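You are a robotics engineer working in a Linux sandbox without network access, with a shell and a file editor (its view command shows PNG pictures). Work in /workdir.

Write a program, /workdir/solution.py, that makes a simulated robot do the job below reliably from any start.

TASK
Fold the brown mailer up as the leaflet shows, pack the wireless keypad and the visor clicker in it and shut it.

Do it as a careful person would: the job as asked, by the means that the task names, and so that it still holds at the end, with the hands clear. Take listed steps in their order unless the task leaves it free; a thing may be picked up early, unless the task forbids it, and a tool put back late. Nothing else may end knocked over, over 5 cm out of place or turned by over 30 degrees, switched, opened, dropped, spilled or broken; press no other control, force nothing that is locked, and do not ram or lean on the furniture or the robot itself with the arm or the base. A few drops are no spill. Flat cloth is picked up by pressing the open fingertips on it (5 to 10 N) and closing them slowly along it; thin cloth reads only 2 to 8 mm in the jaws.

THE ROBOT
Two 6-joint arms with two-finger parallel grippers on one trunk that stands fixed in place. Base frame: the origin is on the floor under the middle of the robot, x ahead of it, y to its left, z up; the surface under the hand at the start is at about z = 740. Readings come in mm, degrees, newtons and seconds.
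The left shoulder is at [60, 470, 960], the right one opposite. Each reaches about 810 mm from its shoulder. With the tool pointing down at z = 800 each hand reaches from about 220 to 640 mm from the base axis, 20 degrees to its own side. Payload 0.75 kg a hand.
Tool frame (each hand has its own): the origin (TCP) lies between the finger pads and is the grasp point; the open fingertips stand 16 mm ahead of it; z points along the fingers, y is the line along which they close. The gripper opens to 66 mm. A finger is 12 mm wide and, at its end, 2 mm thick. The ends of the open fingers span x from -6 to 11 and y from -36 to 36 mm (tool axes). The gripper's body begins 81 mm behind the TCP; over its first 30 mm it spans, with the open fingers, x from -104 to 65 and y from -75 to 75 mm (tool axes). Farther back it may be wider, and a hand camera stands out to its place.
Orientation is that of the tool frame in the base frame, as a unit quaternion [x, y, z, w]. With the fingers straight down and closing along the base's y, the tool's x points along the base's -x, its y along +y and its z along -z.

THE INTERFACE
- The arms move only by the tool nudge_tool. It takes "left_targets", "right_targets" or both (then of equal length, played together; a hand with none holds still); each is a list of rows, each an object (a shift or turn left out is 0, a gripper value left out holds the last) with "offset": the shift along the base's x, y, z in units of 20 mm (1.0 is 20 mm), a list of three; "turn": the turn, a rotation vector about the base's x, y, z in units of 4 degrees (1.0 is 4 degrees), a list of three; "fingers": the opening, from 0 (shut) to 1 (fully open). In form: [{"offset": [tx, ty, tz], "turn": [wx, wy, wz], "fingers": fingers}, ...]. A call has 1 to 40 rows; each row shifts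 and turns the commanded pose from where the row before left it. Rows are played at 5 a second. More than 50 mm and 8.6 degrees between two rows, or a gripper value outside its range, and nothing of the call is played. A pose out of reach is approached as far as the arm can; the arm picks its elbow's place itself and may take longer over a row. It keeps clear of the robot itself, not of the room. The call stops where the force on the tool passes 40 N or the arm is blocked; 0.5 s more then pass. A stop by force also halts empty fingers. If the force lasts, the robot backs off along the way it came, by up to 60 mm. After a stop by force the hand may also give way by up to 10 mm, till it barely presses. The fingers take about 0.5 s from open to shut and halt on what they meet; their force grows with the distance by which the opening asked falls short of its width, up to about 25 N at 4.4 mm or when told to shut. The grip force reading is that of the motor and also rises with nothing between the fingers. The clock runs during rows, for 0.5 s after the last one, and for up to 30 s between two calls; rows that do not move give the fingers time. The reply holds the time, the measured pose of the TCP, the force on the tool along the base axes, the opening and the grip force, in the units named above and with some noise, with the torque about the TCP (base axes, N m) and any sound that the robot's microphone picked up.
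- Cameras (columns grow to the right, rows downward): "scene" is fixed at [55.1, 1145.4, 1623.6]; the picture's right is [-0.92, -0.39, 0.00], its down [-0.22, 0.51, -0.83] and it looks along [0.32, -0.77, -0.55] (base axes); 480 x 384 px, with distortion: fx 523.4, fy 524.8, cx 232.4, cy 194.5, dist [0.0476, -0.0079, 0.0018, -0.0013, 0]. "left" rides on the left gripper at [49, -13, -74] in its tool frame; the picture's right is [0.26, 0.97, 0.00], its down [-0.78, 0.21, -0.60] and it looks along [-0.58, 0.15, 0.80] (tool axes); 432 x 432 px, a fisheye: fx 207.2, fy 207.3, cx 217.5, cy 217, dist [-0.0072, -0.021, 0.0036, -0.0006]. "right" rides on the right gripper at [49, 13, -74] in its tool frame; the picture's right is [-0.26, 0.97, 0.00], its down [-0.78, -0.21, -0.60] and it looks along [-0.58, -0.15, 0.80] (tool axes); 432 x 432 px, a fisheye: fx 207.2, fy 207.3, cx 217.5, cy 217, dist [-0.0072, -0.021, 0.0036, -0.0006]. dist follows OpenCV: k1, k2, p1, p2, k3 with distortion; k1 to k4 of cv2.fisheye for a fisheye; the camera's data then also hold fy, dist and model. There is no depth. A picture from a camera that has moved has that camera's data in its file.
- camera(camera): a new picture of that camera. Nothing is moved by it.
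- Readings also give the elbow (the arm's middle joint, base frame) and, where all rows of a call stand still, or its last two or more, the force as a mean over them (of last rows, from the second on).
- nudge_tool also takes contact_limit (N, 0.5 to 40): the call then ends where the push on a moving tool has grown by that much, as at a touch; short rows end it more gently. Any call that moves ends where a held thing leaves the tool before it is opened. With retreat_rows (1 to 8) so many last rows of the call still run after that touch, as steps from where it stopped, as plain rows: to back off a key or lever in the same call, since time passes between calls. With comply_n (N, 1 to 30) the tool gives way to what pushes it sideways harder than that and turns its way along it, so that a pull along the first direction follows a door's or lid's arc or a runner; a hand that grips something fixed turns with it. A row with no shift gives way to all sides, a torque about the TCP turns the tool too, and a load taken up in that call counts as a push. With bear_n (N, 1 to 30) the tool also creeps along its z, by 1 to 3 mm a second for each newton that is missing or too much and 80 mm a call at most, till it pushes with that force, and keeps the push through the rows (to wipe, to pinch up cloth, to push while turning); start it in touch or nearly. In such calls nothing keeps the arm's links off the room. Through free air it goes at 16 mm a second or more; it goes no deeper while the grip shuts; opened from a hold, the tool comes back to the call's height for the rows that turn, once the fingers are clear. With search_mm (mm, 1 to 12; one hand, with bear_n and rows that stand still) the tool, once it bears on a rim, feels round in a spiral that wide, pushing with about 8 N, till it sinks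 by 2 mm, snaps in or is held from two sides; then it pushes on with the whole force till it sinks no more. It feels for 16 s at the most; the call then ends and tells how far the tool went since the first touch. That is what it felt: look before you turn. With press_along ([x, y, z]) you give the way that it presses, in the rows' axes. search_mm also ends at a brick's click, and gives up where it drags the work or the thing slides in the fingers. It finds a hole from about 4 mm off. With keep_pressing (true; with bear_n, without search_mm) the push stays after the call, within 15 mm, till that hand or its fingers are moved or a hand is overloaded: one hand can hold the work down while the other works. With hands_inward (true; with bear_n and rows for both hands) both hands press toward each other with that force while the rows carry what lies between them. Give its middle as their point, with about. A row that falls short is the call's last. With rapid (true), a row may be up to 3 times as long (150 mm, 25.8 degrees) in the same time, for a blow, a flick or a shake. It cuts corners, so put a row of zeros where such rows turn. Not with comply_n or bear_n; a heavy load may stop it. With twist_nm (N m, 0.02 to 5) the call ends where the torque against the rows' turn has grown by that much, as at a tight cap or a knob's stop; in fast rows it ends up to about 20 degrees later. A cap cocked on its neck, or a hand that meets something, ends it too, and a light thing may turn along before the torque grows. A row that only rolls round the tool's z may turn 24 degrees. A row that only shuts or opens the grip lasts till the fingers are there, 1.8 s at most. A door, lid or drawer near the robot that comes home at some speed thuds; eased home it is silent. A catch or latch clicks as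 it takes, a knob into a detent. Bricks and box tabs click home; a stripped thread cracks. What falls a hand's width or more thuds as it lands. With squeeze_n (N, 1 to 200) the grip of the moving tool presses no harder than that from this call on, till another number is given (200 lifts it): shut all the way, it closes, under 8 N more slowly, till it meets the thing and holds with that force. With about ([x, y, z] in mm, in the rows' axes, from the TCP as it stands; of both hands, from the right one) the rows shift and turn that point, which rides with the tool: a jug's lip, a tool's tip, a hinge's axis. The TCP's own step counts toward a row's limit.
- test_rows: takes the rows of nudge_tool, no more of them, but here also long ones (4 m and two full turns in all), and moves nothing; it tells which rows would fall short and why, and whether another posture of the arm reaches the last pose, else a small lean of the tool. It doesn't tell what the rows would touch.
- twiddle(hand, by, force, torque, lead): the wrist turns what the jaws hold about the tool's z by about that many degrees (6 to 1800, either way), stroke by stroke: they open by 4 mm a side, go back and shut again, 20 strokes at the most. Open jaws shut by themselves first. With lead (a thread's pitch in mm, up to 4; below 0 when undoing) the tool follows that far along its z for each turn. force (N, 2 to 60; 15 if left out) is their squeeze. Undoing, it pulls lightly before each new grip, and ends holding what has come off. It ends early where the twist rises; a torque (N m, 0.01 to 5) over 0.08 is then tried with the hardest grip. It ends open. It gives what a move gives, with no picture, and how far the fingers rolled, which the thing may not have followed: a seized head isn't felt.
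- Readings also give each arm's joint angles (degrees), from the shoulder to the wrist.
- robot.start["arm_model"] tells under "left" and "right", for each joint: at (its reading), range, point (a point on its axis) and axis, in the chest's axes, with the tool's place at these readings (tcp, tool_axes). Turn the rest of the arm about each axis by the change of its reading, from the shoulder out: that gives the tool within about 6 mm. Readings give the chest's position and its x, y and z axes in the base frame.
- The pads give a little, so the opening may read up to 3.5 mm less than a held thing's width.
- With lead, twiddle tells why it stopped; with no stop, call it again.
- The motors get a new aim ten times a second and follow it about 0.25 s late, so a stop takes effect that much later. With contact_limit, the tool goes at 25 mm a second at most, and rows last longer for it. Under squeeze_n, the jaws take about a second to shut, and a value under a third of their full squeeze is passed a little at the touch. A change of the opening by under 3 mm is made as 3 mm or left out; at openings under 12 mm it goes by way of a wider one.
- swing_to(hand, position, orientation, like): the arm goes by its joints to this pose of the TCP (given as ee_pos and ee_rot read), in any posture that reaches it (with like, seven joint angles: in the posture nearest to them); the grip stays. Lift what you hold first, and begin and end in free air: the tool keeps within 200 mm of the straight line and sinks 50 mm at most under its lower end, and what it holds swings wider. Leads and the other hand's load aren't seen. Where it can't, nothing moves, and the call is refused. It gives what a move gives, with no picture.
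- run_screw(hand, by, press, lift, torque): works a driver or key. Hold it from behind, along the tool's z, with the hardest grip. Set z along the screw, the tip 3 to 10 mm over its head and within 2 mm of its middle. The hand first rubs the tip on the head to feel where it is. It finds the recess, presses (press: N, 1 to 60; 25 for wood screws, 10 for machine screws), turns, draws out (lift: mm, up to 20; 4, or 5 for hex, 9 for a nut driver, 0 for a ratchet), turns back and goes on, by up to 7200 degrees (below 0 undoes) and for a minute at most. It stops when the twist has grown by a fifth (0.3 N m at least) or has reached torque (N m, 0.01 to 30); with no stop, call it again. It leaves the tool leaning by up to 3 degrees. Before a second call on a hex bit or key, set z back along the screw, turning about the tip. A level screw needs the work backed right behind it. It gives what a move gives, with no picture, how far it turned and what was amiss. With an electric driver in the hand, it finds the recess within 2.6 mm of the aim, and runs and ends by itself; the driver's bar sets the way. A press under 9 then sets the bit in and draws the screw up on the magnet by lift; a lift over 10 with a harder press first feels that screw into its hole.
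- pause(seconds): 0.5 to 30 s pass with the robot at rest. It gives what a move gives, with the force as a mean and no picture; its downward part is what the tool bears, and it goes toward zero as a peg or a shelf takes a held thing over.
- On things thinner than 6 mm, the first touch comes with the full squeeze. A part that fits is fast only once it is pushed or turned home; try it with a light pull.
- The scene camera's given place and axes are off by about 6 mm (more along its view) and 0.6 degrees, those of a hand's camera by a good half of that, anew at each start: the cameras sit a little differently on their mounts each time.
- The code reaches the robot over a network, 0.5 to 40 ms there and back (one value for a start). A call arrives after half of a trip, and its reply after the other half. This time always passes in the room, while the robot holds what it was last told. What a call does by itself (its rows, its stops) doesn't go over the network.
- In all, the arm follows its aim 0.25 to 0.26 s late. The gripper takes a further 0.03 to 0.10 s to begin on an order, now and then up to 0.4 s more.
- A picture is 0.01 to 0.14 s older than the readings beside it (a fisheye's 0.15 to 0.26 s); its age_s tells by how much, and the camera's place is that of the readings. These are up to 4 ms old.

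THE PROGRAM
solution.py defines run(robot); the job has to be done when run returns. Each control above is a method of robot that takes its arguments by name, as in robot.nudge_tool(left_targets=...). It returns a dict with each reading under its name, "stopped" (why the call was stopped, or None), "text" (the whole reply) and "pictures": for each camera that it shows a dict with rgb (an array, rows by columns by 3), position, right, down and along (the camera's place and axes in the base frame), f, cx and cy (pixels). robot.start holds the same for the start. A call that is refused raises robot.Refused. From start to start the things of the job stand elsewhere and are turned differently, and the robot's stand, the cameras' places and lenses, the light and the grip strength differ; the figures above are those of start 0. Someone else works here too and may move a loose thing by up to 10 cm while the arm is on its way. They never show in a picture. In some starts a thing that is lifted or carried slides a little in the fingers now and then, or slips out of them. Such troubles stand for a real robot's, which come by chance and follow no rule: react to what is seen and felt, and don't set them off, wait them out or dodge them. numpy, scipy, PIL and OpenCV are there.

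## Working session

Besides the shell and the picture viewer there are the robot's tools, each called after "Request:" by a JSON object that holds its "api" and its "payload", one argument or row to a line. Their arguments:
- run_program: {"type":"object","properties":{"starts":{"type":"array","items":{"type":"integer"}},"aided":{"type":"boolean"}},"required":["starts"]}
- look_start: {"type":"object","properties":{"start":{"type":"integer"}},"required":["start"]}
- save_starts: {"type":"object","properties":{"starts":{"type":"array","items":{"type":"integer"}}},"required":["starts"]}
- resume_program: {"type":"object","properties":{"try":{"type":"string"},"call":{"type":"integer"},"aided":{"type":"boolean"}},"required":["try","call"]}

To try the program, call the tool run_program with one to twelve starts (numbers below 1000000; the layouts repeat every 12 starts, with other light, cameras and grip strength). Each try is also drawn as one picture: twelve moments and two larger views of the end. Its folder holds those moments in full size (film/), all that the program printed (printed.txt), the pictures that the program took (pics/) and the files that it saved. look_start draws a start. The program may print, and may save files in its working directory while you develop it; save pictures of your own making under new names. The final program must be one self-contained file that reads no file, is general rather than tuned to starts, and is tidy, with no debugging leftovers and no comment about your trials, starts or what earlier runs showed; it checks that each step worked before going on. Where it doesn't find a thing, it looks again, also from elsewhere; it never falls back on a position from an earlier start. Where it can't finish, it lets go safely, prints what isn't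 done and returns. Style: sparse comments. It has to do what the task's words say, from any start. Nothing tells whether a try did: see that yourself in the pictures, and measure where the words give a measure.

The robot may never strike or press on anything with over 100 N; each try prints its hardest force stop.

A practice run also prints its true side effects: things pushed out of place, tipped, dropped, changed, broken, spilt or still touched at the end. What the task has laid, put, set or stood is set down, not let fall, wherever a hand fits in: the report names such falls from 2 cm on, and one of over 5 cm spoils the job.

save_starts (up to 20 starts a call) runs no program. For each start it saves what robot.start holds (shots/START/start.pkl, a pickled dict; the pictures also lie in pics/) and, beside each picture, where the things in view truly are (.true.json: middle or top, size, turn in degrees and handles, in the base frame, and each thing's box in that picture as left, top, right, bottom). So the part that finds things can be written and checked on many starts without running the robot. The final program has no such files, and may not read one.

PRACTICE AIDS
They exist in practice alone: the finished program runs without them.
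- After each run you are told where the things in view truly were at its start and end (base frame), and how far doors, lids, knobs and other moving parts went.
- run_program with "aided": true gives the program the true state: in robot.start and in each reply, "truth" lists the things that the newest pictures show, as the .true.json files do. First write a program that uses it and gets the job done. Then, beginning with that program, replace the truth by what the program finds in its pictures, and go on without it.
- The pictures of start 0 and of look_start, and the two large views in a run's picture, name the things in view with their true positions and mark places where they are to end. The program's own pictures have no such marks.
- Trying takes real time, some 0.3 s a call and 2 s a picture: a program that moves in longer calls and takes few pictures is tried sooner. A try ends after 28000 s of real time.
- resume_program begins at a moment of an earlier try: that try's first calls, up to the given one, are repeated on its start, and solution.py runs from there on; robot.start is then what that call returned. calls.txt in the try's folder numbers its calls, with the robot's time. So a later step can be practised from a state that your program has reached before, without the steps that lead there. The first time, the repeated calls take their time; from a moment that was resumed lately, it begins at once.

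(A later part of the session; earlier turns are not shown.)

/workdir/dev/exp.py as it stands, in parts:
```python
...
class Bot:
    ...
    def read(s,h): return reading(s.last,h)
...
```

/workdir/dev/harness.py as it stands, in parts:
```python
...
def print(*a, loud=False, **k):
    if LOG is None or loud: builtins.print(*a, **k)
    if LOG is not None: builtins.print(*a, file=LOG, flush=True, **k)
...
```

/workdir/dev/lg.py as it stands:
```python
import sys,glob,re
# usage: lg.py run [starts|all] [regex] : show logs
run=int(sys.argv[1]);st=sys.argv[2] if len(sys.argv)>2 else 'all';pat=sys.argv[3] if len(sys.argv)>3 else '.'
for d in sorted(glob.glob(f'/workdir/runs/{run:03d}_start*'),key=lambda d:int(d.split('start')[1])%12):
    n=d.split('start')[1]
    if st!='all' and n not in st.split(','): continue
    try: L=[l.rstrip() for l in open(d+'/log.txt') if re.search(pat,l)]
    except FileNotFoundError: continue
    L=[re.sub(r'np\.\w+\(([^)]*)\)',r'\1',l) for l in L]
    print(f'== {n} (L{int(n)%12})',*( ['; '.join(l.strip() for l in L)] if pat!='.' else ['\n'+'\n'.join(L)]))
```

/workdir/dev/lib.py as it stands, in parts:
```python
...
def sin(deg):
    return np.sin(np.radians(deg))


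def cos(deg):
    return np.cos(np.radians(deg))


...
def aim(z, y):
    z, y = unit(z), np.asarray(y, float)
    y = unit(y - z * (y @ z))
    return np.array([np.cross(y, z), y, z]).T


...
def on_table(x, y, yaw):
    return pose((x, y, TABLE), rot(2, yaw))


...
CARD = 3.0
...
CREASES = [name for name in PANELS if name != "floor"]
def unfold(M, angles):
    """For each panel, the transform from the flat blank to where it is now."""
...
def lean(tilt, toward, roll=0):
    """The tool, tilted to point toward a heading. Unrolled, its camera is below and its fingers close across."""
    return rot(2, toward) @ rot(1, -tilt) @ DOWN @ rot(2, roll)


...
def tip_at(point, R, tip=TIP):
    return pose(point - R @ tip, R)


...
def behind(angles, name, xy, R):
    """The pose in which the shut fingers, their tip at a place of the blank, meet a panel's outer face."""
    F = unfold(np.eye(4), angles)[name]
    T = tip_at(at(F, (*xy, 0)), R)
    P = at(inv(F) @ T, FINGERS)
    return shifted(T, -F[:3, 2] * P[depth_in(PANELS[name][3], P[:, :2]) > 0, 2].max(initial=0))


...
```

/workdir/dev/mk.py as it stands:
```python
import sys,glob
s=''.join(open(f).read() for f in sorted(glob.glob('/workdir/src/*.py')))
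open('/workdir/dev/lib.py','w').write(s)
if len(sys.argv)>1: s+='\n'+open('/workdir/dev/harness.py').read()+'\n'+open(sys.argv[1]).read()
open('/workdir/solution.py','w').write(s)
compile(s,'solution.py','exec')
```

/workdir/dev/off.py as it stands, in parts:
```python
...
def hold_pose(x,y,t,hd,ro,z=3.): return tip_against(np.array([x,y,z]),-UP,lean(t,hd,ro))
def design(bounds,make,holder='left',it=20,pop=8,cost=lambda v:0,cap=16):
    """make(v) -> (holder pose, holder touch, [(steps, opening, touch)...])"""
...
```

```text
truly, parts that move: brown mailer right back ear turns from 90 (shut) to 0 (open) degrees: 0 at the start, -0.3 to 144.8 on the way, 89.5 at the end; brown mailer right lid wing turns from 90 (shut) to 0 (open) degrees: 0 at the start, -2.5 to 0 on the way, -1 at the end; brown mailer right inner wall turns from 90 (shut) to 0 (open) degrees: 0 at the start, 0 to 100 on the way, 84.8 at the end; brown mailer right wall top turns from 90 (shut) to 0 (open) degrees: 0 at the start, -0.9 to 97.5 on the way, 95 at the end; brown mailer right outer wall turns from 90 (shut) to 0 (open) degrees: -0 at the start, -0.1 to 90.4 on the way, 89.6 at the end; brown mailer back wall turns from 90 (shut) to 0 (open) degrees: -0 at the start, -0 to 132.5 on the way, 89.4 at the end; brown mailer lid turns from 90 (shut) to 0 (open) degrees: -0 at the start, -2 to -0 on the way, -0.3 at the end; brown mailer right front ear turns from 90 (shut) to 0 (open) degrees: -0 at the start, -75.1 to 146.7 on the way, 89.5 at the end
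done, t 1189 cpu 49 stops 1

start 23: the program ran to its end; ended at 530 s after 337 calls; force stops 0; side effects: wj mailer is still touched; picture: runs/055_start23/film.png
truly, at the start (base frame, mm): brown mailer middle [240.0, 119.0, 741.0], turned -88.0 degrees; wireless keypad middle [450.0, -162.0, 749.0], turned 43.0 degrees; brown mailer inside top [244.0, 120.0, 743.0], turned -88.0 degrees; visor clicker middle [347.0, 335.0, 748.0], turned 41.0 degrees; mailer leaflet middle [554.0, 415.0, 873.0], turned -90.0 degrees; brown mailer right wall top middle [246.0, -33.0, 742.0], turned to -0.0 degrees (shut 90.0, open 0.0); brown mailer right inner wall middle [247.0, -67.0, 742.0], turned to 0.0 degrees (shut 90.0, open 0.0); brown mailer right outer wall middle [245.0, 0.0, 742.0], turned to 0.0 degrees (shut 90.0, open 0.0); brown mailer right back ear middle [330.0, 13.0, 741.0], turned to 0.0 degrees (shut 90.0, open 0.0); brown mailer left lid wing middle [409.0, 225.0, 742.0], turned to 0.0 degrees (shut 90.0, open 0.0); brown mailer right front ear middle [159.0, 6.0, 742.0], turned to 0.0 degrees (shut 90.0, open 0.0); brown mailer right lid wing middle [417.0, 27.0, 742.0], turned to 0.0 degrees (shut 90.0, open 0.0); brown mailer left back ear middle [321.0, 232.0, 742.0], turned to 0.0 degrees (shut 90.0, open 0.0); brown mailer back wall middle [327.0, 123.0, 741.0], turned to 0.0 degrees (shut 90.0, open 0.0); brown mailer left inner wall middle [233.0, 305.0, 742.0], turned to 0.0 degrees (shut 90.0, open 0.0); brown mailer left wall top middle [234.0, 272.0, 742.0], turned to -0.0 degrees (shut 90.0, open 0.0)
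truly, at the end (base frame, mm): brown mailer middle [378.0, -18.0, 741.0], turned -95.0 degrees; wireless keypad middle [552.0, -236.0, 749.0], turned 0.0 degrees; brown mailer inside top [382.0, -18.0, 743.0], turned -95.0 degrees; visor clicker middle [347.0, 335.0, 748.0], turned 41.0 degrees; brown mailer front wall middle [324.0, -14.0, 772.0], turned to 94.3 degrees (shut 90.0, open 0.0); brown mailer right outer wall middle [368.0, -137.0, 742.0], turned to 0.3 degrees (shut 90.0, open 0.0); brown mailer right front ear middle [299.0, -116.0, 772.0], turned to -41.4 degrees (shut 90.0, open 0.0); brown mailer back wall middle [453.0, -24.0, 766.0], turned to 52.1 degrees (shut 90.0, open 0.0); brown mailer right back ear middle [435.0, -131.0, 771.0], turned to 24.3 degrees (shut 90.0, open 0.0); brown mailer right wall top middle [365.0, -170.0, 742.0], turned to 0.4 degrees (shut 90.0, open 0.0); brown mailer left front ear middle [316.0, 91.0, 772.0], turned to -41.4 degrees (shut 90.0, open 0.0); brown mailer left outer wall middle [388.0, 101.0, 742.0], turned to 0.1 degrees (shut 90.0, open 0.0); brown mailer right inner wall middle [362.0, -204.0, 742.0], turned to -0.1 degrees (shut 90.0, open 0.0); brown mailer lid middle [506.0, -29.0, 833.0], turned to -0.6 degrees (shut 90.0, open 0.0); brown mailer left back ear middle [461.0, 85.0, 765.0], turned to 0.3 degrees (shut 90.0, open 0.0); brown mailer right lid wing middle [497.0, -128.0, 833.0], turned to 1.2 degrees (shut 90.0, open 0.0)
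truly, parts that move: brown mailer right wall top turns from 90 (shut) to 0 (open) degrees: -0 at the start, -0 to 2.9 on the way, 0.4 at the end; brown mailer right inner wall turns from 90 (shut) to 0 (open) degrees: 0 at the start, -0.1 to 0 on the way, -0.1 at the end; brown mailer right outer wall turns from 90 (shut) to 0 (open) degrees: 0 at the start, -2.9 to 0.8 on the way, 0.3 at the end; brown mailer right back ear turns from 90 (shut) to 0 (open) degrees: 0 at the start, -0.2 to 37.9 on the way, 24.3 at the end; brown mailer left lid wing turns from 90 (shut) to 0 (open) degrees: 0 at the start, -0.1 to 0.1 on the way, 0.1 at the end; brown mailer right front ear turns from 90 (shut) to 0 (open) degrees: 0 at the start, -74.3 to 0.1 on the way, -41.4 at the end; brown mailer right lid wing turns from 90 (shut) to 0 (open) degrees: 0 at the start, -1.4 to 1.4 on the way, 1.2 at the end; brown mailer left back ear turns from 90 (shut) to 0 (open) degrees: 0 at the start, 0 to 0.4 on the way, 0.3 at the end
FAILED step 4 turn the left ears in at call 335: Trouble('the left hand has no room') in ['ears', 'ear', 'choose']
```

```bash
cd /workdir; python3 dev/lg.py 55 all 'variant|hook|lift:|back_wall:|front_wall:|choose' | sed -E 's/ \| fit [^;]*//g; s/\| unseen[^;]*//g; s/ 6\.0//g' | cut -c1-1100
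```

```text
== 12 (L0) variant False 3; [190] back_wall: box=383,-21,-92 Ltop=1 Rtop=1; hook z 1.2 in -1.6 up -15.5; [207] lift: box=385,-23,-94 back=2 Louter=1 lid=-1; hook z 1.1 in -2.1 up -3.8; [221] lift: box=387,-24,-97 back=7 lid=-2 Rbe=5; [240] back_wall: back=74 Louter=0 lid=0 Rbe=6 Rwing=-1; [259] front_wall: box=388,-25,-97 back=73 Ltop=0; hook z 1.8 in 1.2 up -3.5; [275] lift: box=393,-26,-93 back=71 front=5 Louter=1 Router=1; hook z 1.9 in -0.3 up -4.5; [290] lift: front=26; [310] front_wall: box=395,-28,-93 Louter=0 Router=0; [328] front_wall: box=396,-28,-93 front=95 Lfe=-42 Rfe=-42 Rtop=0 ; hook z 1.8 in -0.4 up 0.0; [428] lift: Rinner=14 Rtop=-1; hook z 1.2 in 0.5 up 1.6; [573] lift: box=399,-28,-92 Linner=13 Ltop=-2; hook z 1.3 in -2.8 up -6.7; [592] lift: box=399,-28,-93 Linner=14 Ltop=0
== 13 (L1) variant True 3; [315] back_wall: box=393,-36,-93 Rtop=1; hook z -0.4 in -1.1 up -17.2 fast; [332] lift: box=394,-36,-95 back=2 Louter=1 lid=-1; hook z -0.1 in -1.8 up -8.3 fast; [348] lift: box=394,-37,-95 back=8 Rbe=34; [370] back_wall: box=390,-40,-98 back=54 front=1 lid=0 Rbe=25 Rwing=1; [391] front_wall: box=392,-43,-98 back=53 Louter=0; hook z -1.0 in -1.6 up -3.1 fast; [412] lift: box=394,-43,-96 back=52 front=22 Router=1; [433] front_wall: box=392,-40,-96 Louter=1 Router=0; [451] front_wall: box=390,-37,-96 front=94 Lfe=-40 Louter=0 Rfe=-40 Rtop=0 ; hook z -0.4 in -6.0 up -12.0 fast; [567] lift: box=410,63,-86 front=90; hook z -0.2 in -6.0 up -12.6 fast; [584] lift: box=410,86,-89; hook z -0.4 in -4.3 up -9.8 fast; [602] lift: box=410,96,-91; hook z 11.7 in -2.2 up -7.4 fast; [617] lift: box=409,95,-91; hook z -0.6 in 2.0 up 3.9 fast; [637] lift: box=409,101,-92; hook z 10.3 in -6.0 up -13.5 fast; [652] lift: box=410,102,-92; hook z -0.6 in 2.0 up -9.3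 fast; [665] lift: box=411,110,-94; stance = self.choose(hand, stances((0, 10, -10), (90, -90)), lambda *s: [(curl_p
== 14 (L2) variant False 5; [227] back_wall: box=395,-30,-92 Ltop=1 Rtop=1; hook z 0.2 in -2.2 up -2.3; [244] lift: box=398,-31,-96 back=4 Louter=1 lid=-2 Rbe=12; hook z 0.3 in -2.6 up -9.9; [262] lift: box=399,-32,-97 back=8 lid=0 Rbe=24; [283] back_wall: box=398,-34,-98 back=60 front=1 Rbe=18; [303] front_wall: box=400,-35,-98 Louter=0 Ltop=0; hook z 0.6 in -0.1 up -2.4; [319] lift: box=403,-35,-96 back=58 front=23 Rbe=19 Router=1; [335] front_wall: Louter=1 Router=0; [351] front_wall: box=402,-33,-95 front=94 Lfe=-39 Louter=0 Rfe=-39 Rtop=0 ; hook z 0.7 in -5.3 up -3.3; [454] lift: Rinner=13; hook z -4.0 in -0.4 up -3.1 0.0; [598] lift: Lbe=69 Linner=6 Ltop=2 Rinner=86 Rtop=94; hook z -4.0 in -2.8 up -5.4 0.0; [619] lift: box=399,-36,-96 Linner=7 Ltop=4; hook z -4.0 in -3.5 up -6.4 0.0; [640] lift: box=400,-36,-96 Linner=8 Ltop=5
== 15 (L3) variant True 5; [192] back_wall: box=371,13,-91 Rtop=1; hook z 8.1 in -6.0 up -20.5 fast; [208] lift: box=371,14,-91; hook z 0.1 in -1.7 up -3.3 fast; [222] lift: box=373,12,-95 back=5 Louter=1 lid=-2 Rbe=4; hook z -0.1 in -3.6 up -9.5 fast; [238] lift: box=374,12,-96 back=8 lid=0 Rbe=24; [261] back_wall: box=373,12,-96 back=73 Lfe=1 Louter=0 Rbe=10 Rwing=-1; [278] front_wall: box=374,11,-96 back=72; hook z 0.1 in -1.2 up -8.3 fast; [298] lift: box=375,11,-95 back=71 front=9; hook z 0.2 in -3.6 up -8.6 fast; [317] lift: box=375,10,-95 front=25; [336] front_wall: box=376,10,-95; [352] front_wall: front=95 Lfe=-42 Rfe=-42 ; hook z 0.2 in -3.6 up -1.6 fast; [462] lift: Rinner=13 Rtop=-1; hook z -4.0 in -1.4 up -4.4 0.0 fast; [612] lift: box=377,4,-95; hook z -4.0 in -0.7 up -3.7 0.0 fast; [633] lift: back=87 Louter=1; hook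 z -4.0 in -0.9 up -4.2 0.0 fast; [654] lift: back=88 Louter=0; hook z -4.0 in -0.6 up -3.5 0.0 fast; [671] lift: back=87 Lbe=70; hook z -4.0 in -0.8 up -3.7 0.0 fast; [687] lift: back=88 Louter=1; hook z -4.0 in -0.9 up -2.6 0.0 fast; [708] lift: box=378,3,
== 16 (L4) variant False 3; [186] back_wall: box=379,-22,-92 Ltop=1; hook z 1.6 in -2.8 up -15.5; [201] lift: box=381,-23,-96 Louter=1 Rwing=1; hook z 1.5 in -3.0 up -4.8; [220] lift: box=383,-26,-100 back=7 Rbe=6 Rwing=3
== 17 (L5) variant True 3; [184] back_wall: box=388,-21,-91 Ltop=1 Rtop=1; hook z in -1.4 up -13.4 fast; [196] lift: box=390,-22,-93 back=6 Louter=1 lid=-2; hook z 1.0 in -1.6 up -6.8 fast; [213] lift: back=9 lid=-1 Rbe=10 Rwing=-1; [235] back_wall: box=389,-22,-94 back=76 front=1 Louter=0 lid=0 Rbe=6; [251] front_wall: box=391,-24,-94 back=74 Ltop=0; hook z -0.6 in -1.7 up -5.9 fast; [269] lift: box=395,-24,-91 back=73 front=12 Louter=1 Router=1; hook z -0.8 in -4.7 up -12.3 fast; [286] lift: front=26; [306] front_wall: box=396,-26,-91 Louter=0 Router=0; [320] front_wall: box=397,-26,-91 front=94 Lfe=-40 Rfe=-40 Rtop=0 ; hook z 0.5 in -1.2 up -1.2 fast; [416] lift: box=400,-23,-91 front=87 Lbe=83; hook z 0.8 in -6.0 up -9.3 fast; [431] lift: box=402,-3,-92; hook z 0.5 in -6.0 up -8.4 fast; [450] lift: box=403,18,-94; hook z 0.4 in -6.0 up -8.8 fast; [467] lift: box=405,33,-95; hook z 0.5 in -6.0 up -8.6 fast; [483] lift: box=406,50,-97; hook z 0.3 in -6.0 up -10.5 fast; [500] lift: box=407,58,-98 Rfe=86; hook z 0.4 in -6.0 up -9.5 fast; [515] lift: box=405,76,-97 Rfe=71; stance = se
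== 18 (L6) variant False 5; [158] back_wall: box=377,-25,-93 Ltop=1 Rtop=1; hook z 0.5 in -2.3 up -3.4; [175] lift: box=379,-27,-96 back=6 Louter=1 lid=-2; hook z 0.6 in -2.9 up -7.1; [189] lift: box=381,-28,-98 back=8 Rbe=2; [208] back_wall: back=76 front=1 Lbe=-1 Louter=0 lid=0 Rbe=5 Rwing=-1; [224] front_wall: box=381,-29,-98 Ltop=0; hook z -0.3 in 0.2 up -0.8; [245] lift: box=383,-29,-97 back=75 front=24; [260] front_wall:; [273] front_wall: box=384,-29,-97 front=95 Lbe=0 Lfe=-42 Rfe=-42 ; hook z 1.2 in -1.6 up -0.7; [369] lift: box=385,-27,-97 Lbe=83 Rinner=13 Rtop=-1; hook z 1.1 in -4.3 up -7.2; [384] lift: box=385,-28,-96 Rinner=14 Rtop=0; hook z 1.4 in 1.9 up -3.3; [531] lift: Linner=2 Ltop=4 Rtop=94; hook z 1.3 in 0.3 up -4.4; [545] lift: box=386,-27,-96; hook z 1.4 in 0.5 up -4.9; [561] lift:; hook z 1.4 in 0.4 up -5.3; [580] lift:; hook z 1.6 in 0.3 up -5.4; [594] lift: box=386,-28,-97 Lbe=71; hook z 1.5 in -0.0 up -6.0; [608] lift: box=387,-28,-97 front=89; hook z 1.5 in -0.3 up -5.8; [624] lift:
== 19 (L7) variant True 5; [208] back_wall: box=389,-25,-89 Ltop=1 Rtop=1; hook z 1.3 in -0.8 up -2.5 fast; [224] lift: box=391,-27,-93 back=6 Louter=1 lid=-2 Rbe=1; hook z 1.3 in -1.8 up -8.1 fast; [243] lift: box=392,-28,-94 back=8 lid=0 Rbe=24; [265] back_wall: box=372,-24,-100 back=53 front=1 Lfe=1 Louter=0 Rbe=13 Rwing=1; [281] front_wall: Ltop=0; hook z 3.5 in -6.0 up -8.1 fast; [299] lift: box=375,-24,-100 front=0; hook z 3.6 in -6.0 up -14.0 fast; [316] lift: box=377,-24,-100 back=52; hook z 3.5 in -6.0 up -14.9 fast; [333] lift: box=380,-25,-100; hook z 3.5 in -6.0 up -15.0 fast; [350] lift: box=384,-25,-101; hook z 3.5 in -6.0 up -18.8 fast; [367] lift: box=399,-28,-101 back=51 Rbe=14; hook z 3.4 in -6.0 up -16.5 fast; [384] lift: box=402,-28,-102; self.hook(*stroke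); File "solution.py", line 933, in hook; self.reach(hand, hook_pose(crease, way, stance, 0, length + 3, 7), 35 * UP, 66.0); FAILED step 3 raise the front wall at call 384: Trouble('the right hand finds no free way') in ['front_wall', 'lift', 'hook', 'reach', 'travel']
== 20 (L8) variant False 3
== 21 (L9) variant True 3; [168] back_wall: box=382,-21,-92 Rtop=1; hook z -2.0 in -1.8 up -17.3 fast; [185] lift: box=385,-23,-96 back=3 Louter=1 lid=-1; hook z -1.9 in -1.8 up -3.2 fast; [200] lift: box=387,-24,-99 back=8 lid=-2 Rwing=-1
== 22 (L10) variant False 5; [221] back_wall: box=400,-31,-93 Rtop=1; hook z -0.8 in -1.9 up -2.9; [239] lift: box=403,-34,-96 back=6 Louter=1 lid=-2; [260] back_wall: box=402,-34,-97 back=75 front=1 Louter=0 lid=0 Rbe=5 Rwing=-1; [279] front_wall: box=404,-35,-97 back=74; hook z -1.4 in 0.0 up -1.6; [297] lift: box=407,-36,-95 back=73 front=25 Router=1; [318] front_wall: box=409,-39,-95 Rbe=6 Router=0; [332] front_wall: box=410,-38,-94 front=95 Lfe=-42 Rfe=-42 ; hook z -0.1 in -1.9 up -0.7; [429] lift: box=410,-37,-94 Rinner=12 Rtop=-1; hook z -0.6 in -4.8 up -9.1; [444] lift: box=411,-36,-93 Lbe=84 Louter=1 Rinner=13 Rtop=0; hook z -4.0 in -6.0 up -4.4 0.0; [579] lift: Rinner=86 Rtop=94; hook z 8.2 in -6.0 up -5.3; [594] lift: box=412,-33,-93; hook z -4.0 in -1.3 up -3.5 0.0; [615] lift: Linner=2 Ltop=2; hook z -4.0 in -2.0 up -4.9 0.0; [636] lift: box=412,-34,-93; hook z -4.0 in -1.7 up -5.0 0.0; [657] lift: box=412,-35,-94 ; hook z -4.0 in -2.8 up -7.0 0.0; [678] lift: Ltop=3 ; hook z -4.0 in -3.0 up -7.1 0.0; [699] lift:
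== 23 (L11) variant True 5; [186] back_wall: box=378,-18,-90 Ltop=1 Rtop=1 tuck=1; hook z 2.2 in -1.2 up -17.2 fast; [205] lift: box=380,-20,-92 back=2 Lfe=1 Louter=1 lid=-1 tuck=0; hook z 0.8 in -1.4 up -5.8 fast; [224] lift: box=381,-21,-94 back=8 front=1 Lfe=0 Rbe=32; [245] back_wall: box=377,-24,-97 back=55 Lfe=1 Louter=0 Rbe=24 Rwing=1; [266] front_wall: box=378,-26,-96 back=54 Ltop=0; hook z -1.0 in -0.8 up -1.1 fast; [283] lift: box=379,-25,-95 back=53 front=23 Router=1; [304] front_wall: box=380,-25,-95 front=22; [317] front_wall: box=376,-20,-95 back=52 front=94 Lfe=-41 Rfe=-41 Router=0 Rtop=0 ; change = self.choose(hand, stances((0, -8, -16, 8), (0, -10, 10), (0, -20, 20, -45)),; File "solution.py", line 871, in choose; FAILED step 4 turn the left ears in at call 335: Trouble('the left hand has no room') in ['ears', 'ear', 'choose']
```

```bash
cd /workdir && python3 dev/lg.py 55 12,14,15,18,22 'variant| u[235]:|close|seat|S[0-9]+ N|ODD|side_wall|curl_side' | sed -E 's/ \| fit [^;]*//g; s/\| unseen[^;]*//g; s/\| [rl] tip[^;]*w / w/g; s/box=[^ ]* //g; s/; the commanded pose is now the measured one//g; s/[LR](inner|top|outer)/\1/g; s/ [LR][fb]e=[0-9]+//g; s/\[[0-9]+\] //g' | cut -c1-1700
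```

```text
== 12 (L0) variant False 3; curl_side: inner=18 outer=48 top=1; side_wall: outer=50 top=35 ; u2: back=91 inner=36 outer=89 top=74  w55.6; u3: outer=90 top=89  w47.3; u5: back=87 inner=49 outer=89 top=98  w38.2; close: TILT 1 back=84 outer=1 inner=72 top=92  w21.1; ODD stopped in row 4 (right hand): the held thing left the tool; close: back=82 front=87 outer=0 inner=110 outer=90 top=70  w9.4; seat: back=83 inner=111 top=69  w8.6; ODD heard: click, click; S10 N20: back=87 front=88 inner=100 top=80  w9.4; seat:   w9.4; side_wall: inner=99; side_wall: back=88 inner=86 top=93 ; side_wall:; curl_side: inner=18 outer=48 top=1; side_wall: front=89 inner=-2 outer=50 top=28 ; u2: inner=20 outer=90 top=84 top=94  w55.6; u3: top=99  w47.8; u5: inner=43 top=100  w37.7; ODD stopped in row 6 (left hand): the held thing left the tool; close: inner=67 top=94  w21.3; ODD stopped in row 5 (left hand): the held thing left the tool; close: front=87 inner=108 top=72 top=93  w8.6; seat:   w8.6; ODD heard: click, click; S10 N20: front=89 inner=97 top=84  w9.4; seat:   w9.1; side_wall: back=89 inner=96; side_wall: front=90 inner=85 top=95 
== 14 (L2) variant False 5; ODD stopped in row 20 (right hand): the held thing left the tool; curl_side: inner=19 outer=45 top=1; side_wall: back=52 front=87 inner=20 outer=47 top=16 ; u2: back=89 inner=40 outer=90 top=68  w55.9; u3: back=83 inner=46 top=76  w48.8; u5: back=84 inner=62 outer=89 top=86  w36.8; close: TILT 1 outer=1 inner=77 top=87  w20.5; close: TILT 1 outer=2 inner=102 outer=90 top=71  w13.3; seat: TILT 2 back=83 front=86 inner=111 top=69  w8.5; ODD heard: click, click; S10 N20: outer=1 inner=101 top=80  w9.4; seat: front=88 outer=0  w9.4; side_wall: inner=100 top=79 ; side_wall: back=88 inner=85 top=95 ; side_wall:; curl_side: back=87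 front=89 inner=12 outer=44 top=15 inner=89 top=90 ; side_wall: outer=48 top=32 ; u2: inner=23 outer=90 top=79 inner=88 top=92  w55.9; u3: top=97  w47.4; u5: inner=43 top=99 top=93  w36.8; close: back=88 inner=60 inner=87 top=94  w22.8; close: TILT 1 inner=96 top=74 inner=86  w14.7; seat: TILT 1 front=88 inner=107 top=73  w8.7; ODD heard: click, click; S10 N20: front=89 inner=100 top=81  w9.7; seat: TILT 1  w9.4; side_wall: inner=98 top=95 ; side_wall: back=90 front=90 inner=85 top=95 top=94 
== 15 (L3) variant True 5; curl_side: front=88 inner=19 outer=48 top=1; side_wall: back=62 outer=50 top=36 ; u2: back=89 front=87 inner=34 outer=90 top=71  w56.1; u3: back=85 inner=36 outer=89 top=87  w46.6; u5: back=84 inner=53 outer=88 top=91  w38.8; close: TILT 1 outer=1 inner=70 outer=89 top=92  w22.1; close: TILT 2 back=83 outer=2 inner=99 outer=90 top=73  w13.9; seat: TILT 1 back=82 front=86 outer=1 inner=112 top=68  w8.5; S10 N20: back=83 inner=103 top=78  w9.5; seat: inner=102  w9.5; ODD heard: click, click; S14 N29: back=86 front=87 outer=0 inner=99 top=82  w9.5; seat:   w9.5; side_wall: back=87 front=88 inner=98 top=81; side_wall: back=88 inner=86 top=93 ; side_wall: curl_side: back=88 outer=49 top=11; side_wall: inner=0 outer=51 top=27 ; u2: inner=9 outer=90 top=94  w56.1; u3: inner=19 top=100  w46.9; u5: inner=45 top=99  w39.1; ODD stopped in row 5 (left hand): the held thing left the tool; close: inner=62 outer=89 top=98  w22.1; close: inner=72 top=91  w18.7; seat:  w18.4; S10 N20: inner=74 top=90 top=92  w20.1; seat:   w20.1; S14 N29: inner=77 top=88  w20.1; seat: inner=79 top=86  w20.1; ODD heard: click, click; S200 N29: inner=97 outer=90 top=83  w8.8; seat:   w8.8; side_wall: back=89 inner=96; side_wall: inner=86 top=93 
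== 18 (L6) variant False 5; curl_side: inner=18 outer=47 top=1; side_wall: front=89 outer=49 top=36 ; u2: back=86 inner=31 outer=90 top=72  w56.2; u3: back=84 inner=37 top=84  w46.8; u5: inner=53 outer=89 top=92  w37.0; close: TILT 1 back=85 outer=1 inner=69 top=93  w21.4; close: TILT 2 back=83 outer=2 inner=97 outer=90 top=73  w14.4; seat: TILT 2 front=87 inner=110 top=70  w8.6; S10 N20: outer=1 inner=106 top=74  w9.1; seat: TILT 1 inner=107 top=73  w9.1; ODD heard: click, click; S14 N29: back=86 inner=100 top=80  w9.1; seat:   w9.1; side_wall: back=87 front=88 inner=99; side_wall: back=88 outer=0 inner=86 top=95 ; side_wall: curl_side: inner=20 outer=39 top=11; side_wall: inner=6 outer=48 top=22 top=93 ; u2: inner=23 outer=90 top=80 top=94  w56.2; u3: inner=22 top=97  w48.2; ODD stopped in row 10 (left hand): the held thing left the tool; u5: inner=47 top=99  w37.0; ODD stopped in row 4 (left hand): the held thing left the tool; close: inner=81 outer=89 top=82  w22.3; ODD heard: click, click; stopped in row 5 (left hand): the held thing left the tool; close: inner=99 outer=90 top=80 top=93  w11.5; seat: inner=100  w8.6; side_wall: back=89 inner=99; side_wall: inner=85 top=94 top=94 
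== 22 (L10) variant False 5; curl_side: inner=16 outer=48 top=1; side_wall: back=63 outer=50 top=37 ; u2: back=92 outer=0 inner=32 outer=90 top=71  w56.5; u3: back=88 inner=33 top=86  w47.2; u5: back=86 inner=46 outer=89 top=98  w38.2; close: TILT 1 outer=1 inner=64 top=97  w21.6; ODD stopped in row 4 (right hand): the held thing left the tool; ODD heard: click, click; close: inner=99 outer=90 top=80  w11.5; seat: outer=0 inner=100  w8.6; side_wall: back=88 inner=99; side_wall: inner=85 top=95 ; side_wall: curl_side: inner=6 outer=37 top=28; side_wall: inner=1 outer=48 ; u2: inner=10 outer=90 top=99  w56.9; u3: inner=24 top=100 inner=85  w47.2; u5: inner=48 top=99  w38.9; close: inner=69 top=92 inner=86  w23.4; close: inner=104 top=70  w13.3; seat: inner=112 top=68  w8.6; ODD heard: click, click; S10 N20: back=89 inner=97 top=83 inner=85 top=95  w9.7; seat: TILT 1  w10.1; side_wall: inner=96; side_wall: inner=85 top=95 
```

```bash
cd /workdir && python3 dev/lg.py 55 20 | sed -n 3,60p | cut -c1-110 | awk '{printf "%s; ", $0}' | cut -c1-2200; echo; python3 dev/lg.py 55 13,17,19 'ODD|ears?:|RESET|MARK|front_wall:' | sed -E 's/; the commanded pose is now the measured one//g; s/the force on the tool passed its limit at/F/g; s/\(the readings are from after the stop\)//g' | cut -c1-1700
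```

```text
variant False 3; calibrated [ 321.8  231.4 -110.4] 0.28 26; item clicker [470.6 490.9 -10.1] [0.9, 0.64]; item keypad [ 422.7 -109.4 -138.6] [0.85, 0.44]; MARK 0 call 71 t 135 cpu 19; spot [386. -22.] -91.0; blank [322.1 231.4] -110.3 scene 274 0.88; item clicker [470.5 491.  -10.9] [0.91, 0.74]; item keypad [ 423.3 -108.6 -138.8] [0.87, 0.46]; item keypad [ 424.1 -109.9 -138.5] [0.84, 0.4]; aside keypad None (0, 0, 0); blank [321.8 231.7] -110.4 scene 273 0.88; item clicker [470.6 491.3 -10.6] [0.91, 0.75]; item keypad [ 424.3 -107.  -138.8] [0.84, 0.45]; item keypad [ 425.2 -106.4 -139. ] [0.87, 0.46]; item keypad [ 425.9 -107.8 -139. ] [0.84, 0.4]; aside keypad None (0, 0, 0);   [134] ODD stopped in row 1 (right hand): the held thing left the tool; the commanded pose is now the measure; blank [322.4 231.4] -110.4 scene 275 0.88; item clicker [470.9 490.5 -10.8] [0.91, 0.82]; item keypad [ 425.6 -106.5 -139. ] [0.84, 0.45]; item keypad [ 426.4 -105.2 -139.3] [0.87, 0.47]; item keypad [ 426.7 -106.6 -139. ] [0.84, 0.27]; aside keypad None (0, 0, 0); blank [321.5 231.6] -110.7 scene 275 0.88; item clicker [470.8 490.2 -10.4] [0.91, 0.82]; item keypad [ 426.2 -105.1 -139. ] [0.85, 0.43]; item keypad [ 426.6 -105.5 -139. ] [0.87, 0.46]; item keypad [ 426.7 -105.4 -138.8] [0.84, 0.28]; aside keypad None (0, 0, 0); blank [321.3 231.7] -110.7 scene 275 0.88; item clicker [470.7 490.5 -10.5] [0.91, 0.83]; item keypad [ 432.9  -98.7 -138.5] [0.84, 0.45]; item keypad [ 433.7  -98.2 -138.5] [0.87, 0.45]; item keypad [ 434.   -98.7 -138.4] [0.84, 0.32]; aside keypad None (0, 0, 0); blank [321.4 231.7] -110.7 scene 273 0.88; item clicker [470.7 490.4 -10.4] [0.91, 0.82]; item keypad [ 437.4  -95.  -137.3] [0.84, 0.45]; item keypad [ 438.5  -94.2 -137.5] [0.87, 0.44]; item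 keypad [ 438.   -95.3 -137.4] [0.84, 0.33]; aside keypad None (0, 0, 0); blank [321.4 232. ] -110.8 scene 273 0.88; item clicker [470.9 490.4 -10.3] [0.9, 0.82]; item keypad [ 440.7  -90.9 -137.2] [0.86, 0.45]; item keypad [ 441.2  -90.4 -137.1] [0.86, 0.43]; item keypad [ 441.7  -91.4 -136.9] [0.83, 0.38]; aside keypad None (0, 0, 0); blank [321.2 232.1] -110.8 scene 276 0.88; item clicker [470.8 490.4 -

== 13 (L1) MARK 0 call 70 t 112 cpu 18; MARK 1 call 302 t 430 cpu 39; [363] ODD stopped in row 6 (right hand): the held thing left the tool; MARK 2 call 374 t 528 cpu 41; [391] front_wall: box=392,-43,-98 back=53 Louter=0; [433] front_wall: box=392,-40,-96 Louter=1 Router=0; [451] front_wall: box=390,-37,-96 front=94 Lfe=-40 Louter=0 Rfe=-40 Rtop=0 | unseen ['front', 'back']; MARK 3 call 451 t 637 cpu 43; [469] ears: box=390,-36,-96; [483] ear: back=48 Lbe=92; [497] ear: front=89 Lfe=85; MARK 4 call 497 t 712 cpu 45; [515] ODD stopped in row 3 (left hand): F 40 N ; [519] ears: box=391,-37,-96 Louter=1; [533] ear: box=387,22,-97 back=51 Louter=0 Rbe=36  | fit [ 8.3 -0.1] -0.0 0.46; [547] ear: box=413,35,-83 back=49 front=92 Rfe=0  | fit [ 24.  -18.9] -8.9 0.10; RESET M; MARK 5 call 547 t 795 cpu 46; [632] ODD stopped in row 7 (right hand): F 41 N  (hand on the other arm); the commanded pose is now th; [655] ODD stopped in row 5 (right hand): F 57 N ; [660] ODD stopped in row 15 (right hand): F 42 N  (hand on the other arm); the commanded pose is now t; [661] ODD stopped in row 8 (right hand): the arm was blocked (hand on the other arm)
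== 17 (L5) MARK 0 call 71 t 125 cpu 19; MARK 1 call 171 t 291 cpu 31; MARK 2 call 238 t 385 cpu 33; [251] front_wall: box=391,-24,-94 back=74 Ltop=0; [306] front_wall: box=396,-26,-91 Louter=0 Router=0; [320] front_wall: box=397,-26,-91 front=94 Lfe=-40 Rfe=-40 Rtop=0 | unseen ['front', 'back', 'left front ear']; MARK 3 call 320 t 499 cpu 35; [338] ears:; [349] ear: back=64 Lbe=84; [358] ear: front=89 Lfe=85; MARK 4 call 358 t 566 cpu 37; [378] ears: box=398,-26,-91; [388] ear: Rbe=85; [400] ear: box=398,-25,-91 front=88 Rfe=88; MARK 5 call 400 t 642 cpu 39; [412] ODD stopped in row 4 (left hand): F 40 N 
== 19 (L7) MARK 0 call 72 t 137 cpu 20; MARK 1 call 192 t 342 cpu 41; [261] ODD stopped (left hand): F 40 N ; MARK 2 call 268 t 440 cpu 43; [281] front_wall: Ltop=0; [379] ODD the left wrist leant on something, up to 5 N; [380] ODD the left wrist leant on something, up to 8 N
```

```bash
cd /workdir && python3 dev/lg.py 55 12,13,14,15,16,17,18,19,21,22,23 'spot|^blank|slid|aside|draw|MARK 1|choose ' | sed -E 's/ scene [0-9]+ [0-9.]+//g; s/  +/ /g' | cut -c1-900
```

```text
== 12 (L0) spot [386. -22.] -91.0; blank [351.2 23.8] -118.3; aside keypad (554, -344, 0) (0, 0, 0); blank [351.5 25.2] -118.5; slide [-125. 0. 3.] [ 70. -10. 3.] (0, 0); slid [array([ 5.1, 6.3, -0.3]), array([-1.8, -3.7, -0.2])]; blank [374. -14.5] -100.7; slide [-125. 0. 3.] [125. 0. 3.] (0, 0); slid [array([-1.3, 1.3, -0.4]), array([-4.7, 1.7, -0.1])]; blank [385.7 -19.7] -92.4; MARK 1 call 176 t 307 cpu 33
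== 13 (L1) spot [390. -40.] -91.0; blank [445.7 5.3] -153.3; slide [-70. -10. 3.] [125. 0. 3.] (0, 0); slid [array([ 0.9, 2.4, -0.5]), array([-2.7, -2.7, -0.3])]; blank [411.8 -33.5] -111.9; slide [-70. -10. 3.] [125. 0. 3.] (0, 0); slid [array([-1.2, 2.2, -2.6]), array([-1.6, 2.5, 0. ])]; blank [408.8 -37.8] -101.2; slide [-70. -10. 3.] [125. 0. 3.] (0, 0); slid [array([-2.4, 0.7, -0.1]), array([-2.6, 2.8, -0.3])]; blank [407.7 -41.3] -99.8; slide [-70. -10. 3.] [125. 0. 3.] (0, 0); slid [array([ 1. , 1. , -0.1]), array([ 1. , 0.4, -0. ])]; blank [407.1 -40.5] -98.2; slide [-70. -10. 3.] [125. 0. 3.] (0, 0); slid [array([ 1.6, 0.8, -0.3]), array([-3.9, -0.7, 0.2])]; blank [398.6 -42.4] -96.6; slide [-70. -10. 3.] [125. 0. 3.] (0, 0); slid [array([ 1. , 3.4, -0.4]), array([-0. , 1.4, -0.3])]; blank [397.2 -41.1] -93.6; MARK 1 call 302 t 430 cpu 39
== 14 (L2) spot [390. -28.] -91.0; blank [423.2 -11.8] -139.8; aside keypad (338, -308, 60) (0, 0, 0); blank [424.9 -11.4] -139.9; aside keypad (338, -308, 60) (0, 0, 0); blank [426.3 -10.7] -140.1; slide [-125. 0. 3.] [125. 0. 3.] (0, 0); slid [array([-3.2, 0.2, 1. ]), array([-1.7, 0.1, -0.4])]; blank [394.8 -27.2] -98.0; slide [-125. 0. 3.] [125. 0. 3.] (0, 0); slid [array([-2.5, 0.8, 0.5]), array([-2.7, 1.1, -0.4])]; blank [389.3 -31.1] -92.2; MARK 1 call 212 t 355 cpu 44
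== 15 (L3) spot [374. 8.] -91.0; blank [343.6 -72.4] -140.8; slide [-70. -10. 3.] [112. 85. 3.] (0, 0); slid [array([-4.3, 0.4, -0.1]), array([-0.7, -4.4, -0.8])]; blank [380.5 5.6] -101.8; slide [-70. -10. 3.] [125. 0. 3.] (0, 0); slid [array([ 1.1, 1.3, -0.2]), array([-5.5, -2.5, -4. ])]; blank [379.2 7.1] -94.5; slide [-112. 85. 3.] [125. 0. 3.] (0, 0); slid [array([-1. , 3.6, -4.6]), array([ 0.6, -2.3, -0.1])]; blank [376.7 6.5] -92.2; MARK 1 call 177 t 300 cpu 28
== 16 (L4) spot [386. -22.] -91.0; blank [317.9 128.9] -108.3; aside keypad (566, -236, 0) (0, 0, 0); blank [318.4 128.8] -108.2; slide [-125. 0. 3.] [125. 0. 3.] (0, 0); slid [array([ 1.1, 3.5, -0.7]), array([ 0.4, -5.4, 0.5])]; blank [383.5 -19.3] -93.9; slide [-125. 0. 3.] [125. 0. 3.] (0, 0); slid [array([ 0.5, 0.2, -0.3]), array([-3.6, -0.3, -0.5])]; blank [384.1 -22. ] -92.4; MARK 1 call 175 t 304 cpu 32
== 17 (L5) spot [386. -22.] -91.0; blank [354. 74.8] -105.8; aside keypad (566, -236, 0) (0, 0, 0); blank [354.6 75. ] -105.9; slide [-70. -10. 3.] [125. 0. 3.] (0, 0); slid [array([-0.6, 3.7, -0.7]), array([-1.5, -2.6, 0.3])]; blank [386.4 -17.8] -93.7; slide [-125. 0. 3.] [125. 0. 3.] (0, 0); slid [array([-0.8, 2.2, -0.3]), array([-2. , 2.3, -0.3])]; blank [385.9 -20. ] -91.6; MARK 1 call 171 t 291 cpu 31
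== 18 (L6) spot [386. -22.] -91.0; blank [337.9 99.5] -110.3; aside keypad (554, -236, 0) (0, 0, 0); blank [337.9 99.3] -110.3; slide [-125. 0. 3.] [125. 0. 3.] (0, 0); slid [array([ 0.9, 1.5, -0.5]), array([ 0.3, -2.1, 0.7])]; blank [385.4 -21. ] -92.7; MARK 1 call 142 t 256 cpu 30
== 19 (L7) spot [386. -22.] -91.0; blank [312. 4.6] -84.6; aside clicker (434, 256, 60) (180, 0, 0); aside keypad (542, -308, 150) (0, 0, 0); blank [310.2 5.7] -85.0; slide [-70. -10. 3.] [125. 0. 3.] (0, 1); slid [array([-1.6, 0.2, -0.5]), array([-1.5, -0.6, -0.1])]; blank [382.3 -26.9] -88.1; slide [-125. 0. 3.] [125. 0. 3.] (0, 0); slid [array([-2.7, -3.4, -0.6]), array([ 1.9, -2.6, -0.2])]; blank [385.6 -24.4] -89.9; MARK 1 call 192 t 342 cpu 41
== 21 (L9) spot [386. -22.] -91.0; blank [307.8 35.8] -94.2; aside keypad (494, -344, 90) (0, 0, 0); blank [311. 36.5] -94.1; slide [-70. -10. 3.] [125. 0. 3.] (0, 0); slid [array([ 1.2, 3.4, -0.6]), array([-1.2, -0.7, -1.1])]; blank [381. -20.9] -92.1; MARK 1 call 156 t 277 cpu 32
== 22 (L10) spot [390. -34.] -91.0; blank [440.3 -10.3] -145.2; aside keypad (338, -308, 60) (0, 0, 0); blank [442.2 -10.5] -145.6; slide [-70. -10. 3.] [125. 0. 3.] (0, 0); slid [array([ 1. , 4.3, -3.3]), array([-0.8, -0.5, -0.3])]; blank [411.6 -29.9] -107.6; slide [-70. -10. 3.] [125. 0. 3.] (0, 0); slid [array([-0.5, 2.6, -0.3]), array([-2. , -0.2, -0.6])]; blank [403.2 -35.9] -98.0; slide [-70. -10. 3.] [125. 0. 3.] (0, 0); slid [array([-0.1, 2.9, -0.2]), array([ 0.1, 0.6, -0.1])]; blank [397.4 -33.6] -94.2; MARK 1 call 208 t 329 cpu 35
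== 23 (L11) spot [378. -22.] -89.0; blank [242.2 118.8] -87.8; aside keypad (554, -236, 0) (0, 0, 0); blank [242.6 118.2] -87.7; slide [-100. 178. 3.] [112. 85. 3.] (0, 0); slid [array([ 0.1, 6.6, -0.9]), array([-2. , -0.9, 0.5])]; blank [377.9 -9.5] -90.4; slide [-125. 0. 3.] [125. 0. 3.] (0, 0); slid [array([ 3.2, 3.3, -0.3]), array([-0.9, -1.5, -0.3])]; blank [379.5 -19.5] -89.9; MARK 1 call 172 t 302 cpu 32
```

```bash
cd /workdir
cat > src/m_shut.py <<'E'


# ------------------------------------------- the wings, the tuck and the lid

def twist_pose(lid, tuck, slant, flip, r=27.0, depth=25.0):
    """The right hand, coming from the side, with the tuck between its fingers."""
    F = unfold(np.eye(4), {"back": 90, "lid": lid, "tuck": tuck})["tuck"]
    return F @ tip_at(np.array([72 - depth, 227 + r, CARD / 2]), aim((-cos(slant), -sin(slant), 0), (0, 0, flip)))


def wing_pose(lid, wing, tilt, toward, roll):
    return behind({"back": 90, "lid": lid, "right wing": wing}, "right wing", (117, 174), lean(tilt, toward, roll))
E
python3 dev/mk.py; cat > dev/t11.py <<'E'
exec(open('/workdir/dev/off.py').read())
W.M=on_table(390,-25,-92);t=time.time()
BOX={n:90. for n in CREASES if not any(k in n for k in ('lid','wing','tuck'))};W.angles=dict(BOX)
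def tuck(v):
    x,y,ti,hd,ro,s=v
    return hold_pose(x,y,ti,hd,ro),['floor'],[([(twist_pose(0,a,s,flip),{'tuck':a}) for a in (0,60,120)],3,['tuck'])]
stap=lambda v:30*max(0,abs(lean(*v[2:5])[2,1])-.5)
for flip in (1,-1): print('flip',flip);design([(-25,25),(-25,5),(5,40),(-20,100),(60,300),(0,40)],tuck,it=12,pop=6,cost=stap);print(time.time()-t)
E
timeout 550 python3 dev/t11.py
```

```text
flip 1
best [ 19. -17.  15.  34. 132.   4.] -90.0
{'tuck': 0} room 30 q [  59.   53.   64.   -0.   47. -130.] floor:2/30 front:2/17 Lfe:30/11 Louter:30/13 Ltop:30/8 Linner:30/8
{'tuck': 120} room 30 q [  59.   53.   64.   -0.   47. -130.] floor:2/30 front:2/17 Lfe:30/11 Louter:30/13 Ltop:30/8 Linner:30/8
{'tuck': 0} room 30 q [  26.   34.  104.  109.   69. -140.] lid:13/30 tuck:1/30 Rwing:18/10
{'tuck': 60} room 30 q [ 28.  33. 112. 117.  70. 151.] lid:13/30 tuck:1/30 Rwing:12/10
{'tuck': 120} room 27 q [ 28.  40. 111. 120.  76.  85.] lid:4/30 tuck:1/30 Rwing:-7/7
1.1050834655761719
flip -1
best [-15.  -8.  10.  78. 170.  30.] 12.3
{'tuck': 0} room 30 q [  59.   55.   61.   -8.   58. -121.] floor:2/30 front:10/22
{'tuck': 120} room 30 q [  59.   55.   61.   -8.   58. -121.] floor:2/30 front:10/22
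{'tuck': 0} room 30 q [29. 25. 98. 77. 50. 70.] tuck:1/30
{'tuck': 60} room 30 q [ 39.  20. 123. 147.  43. -44.] tuck:1/30
{'tuck': 120} room 16 q [  39.   44.  119.  158.   89. -110.] tuck:1/30
7.607878923416138
```

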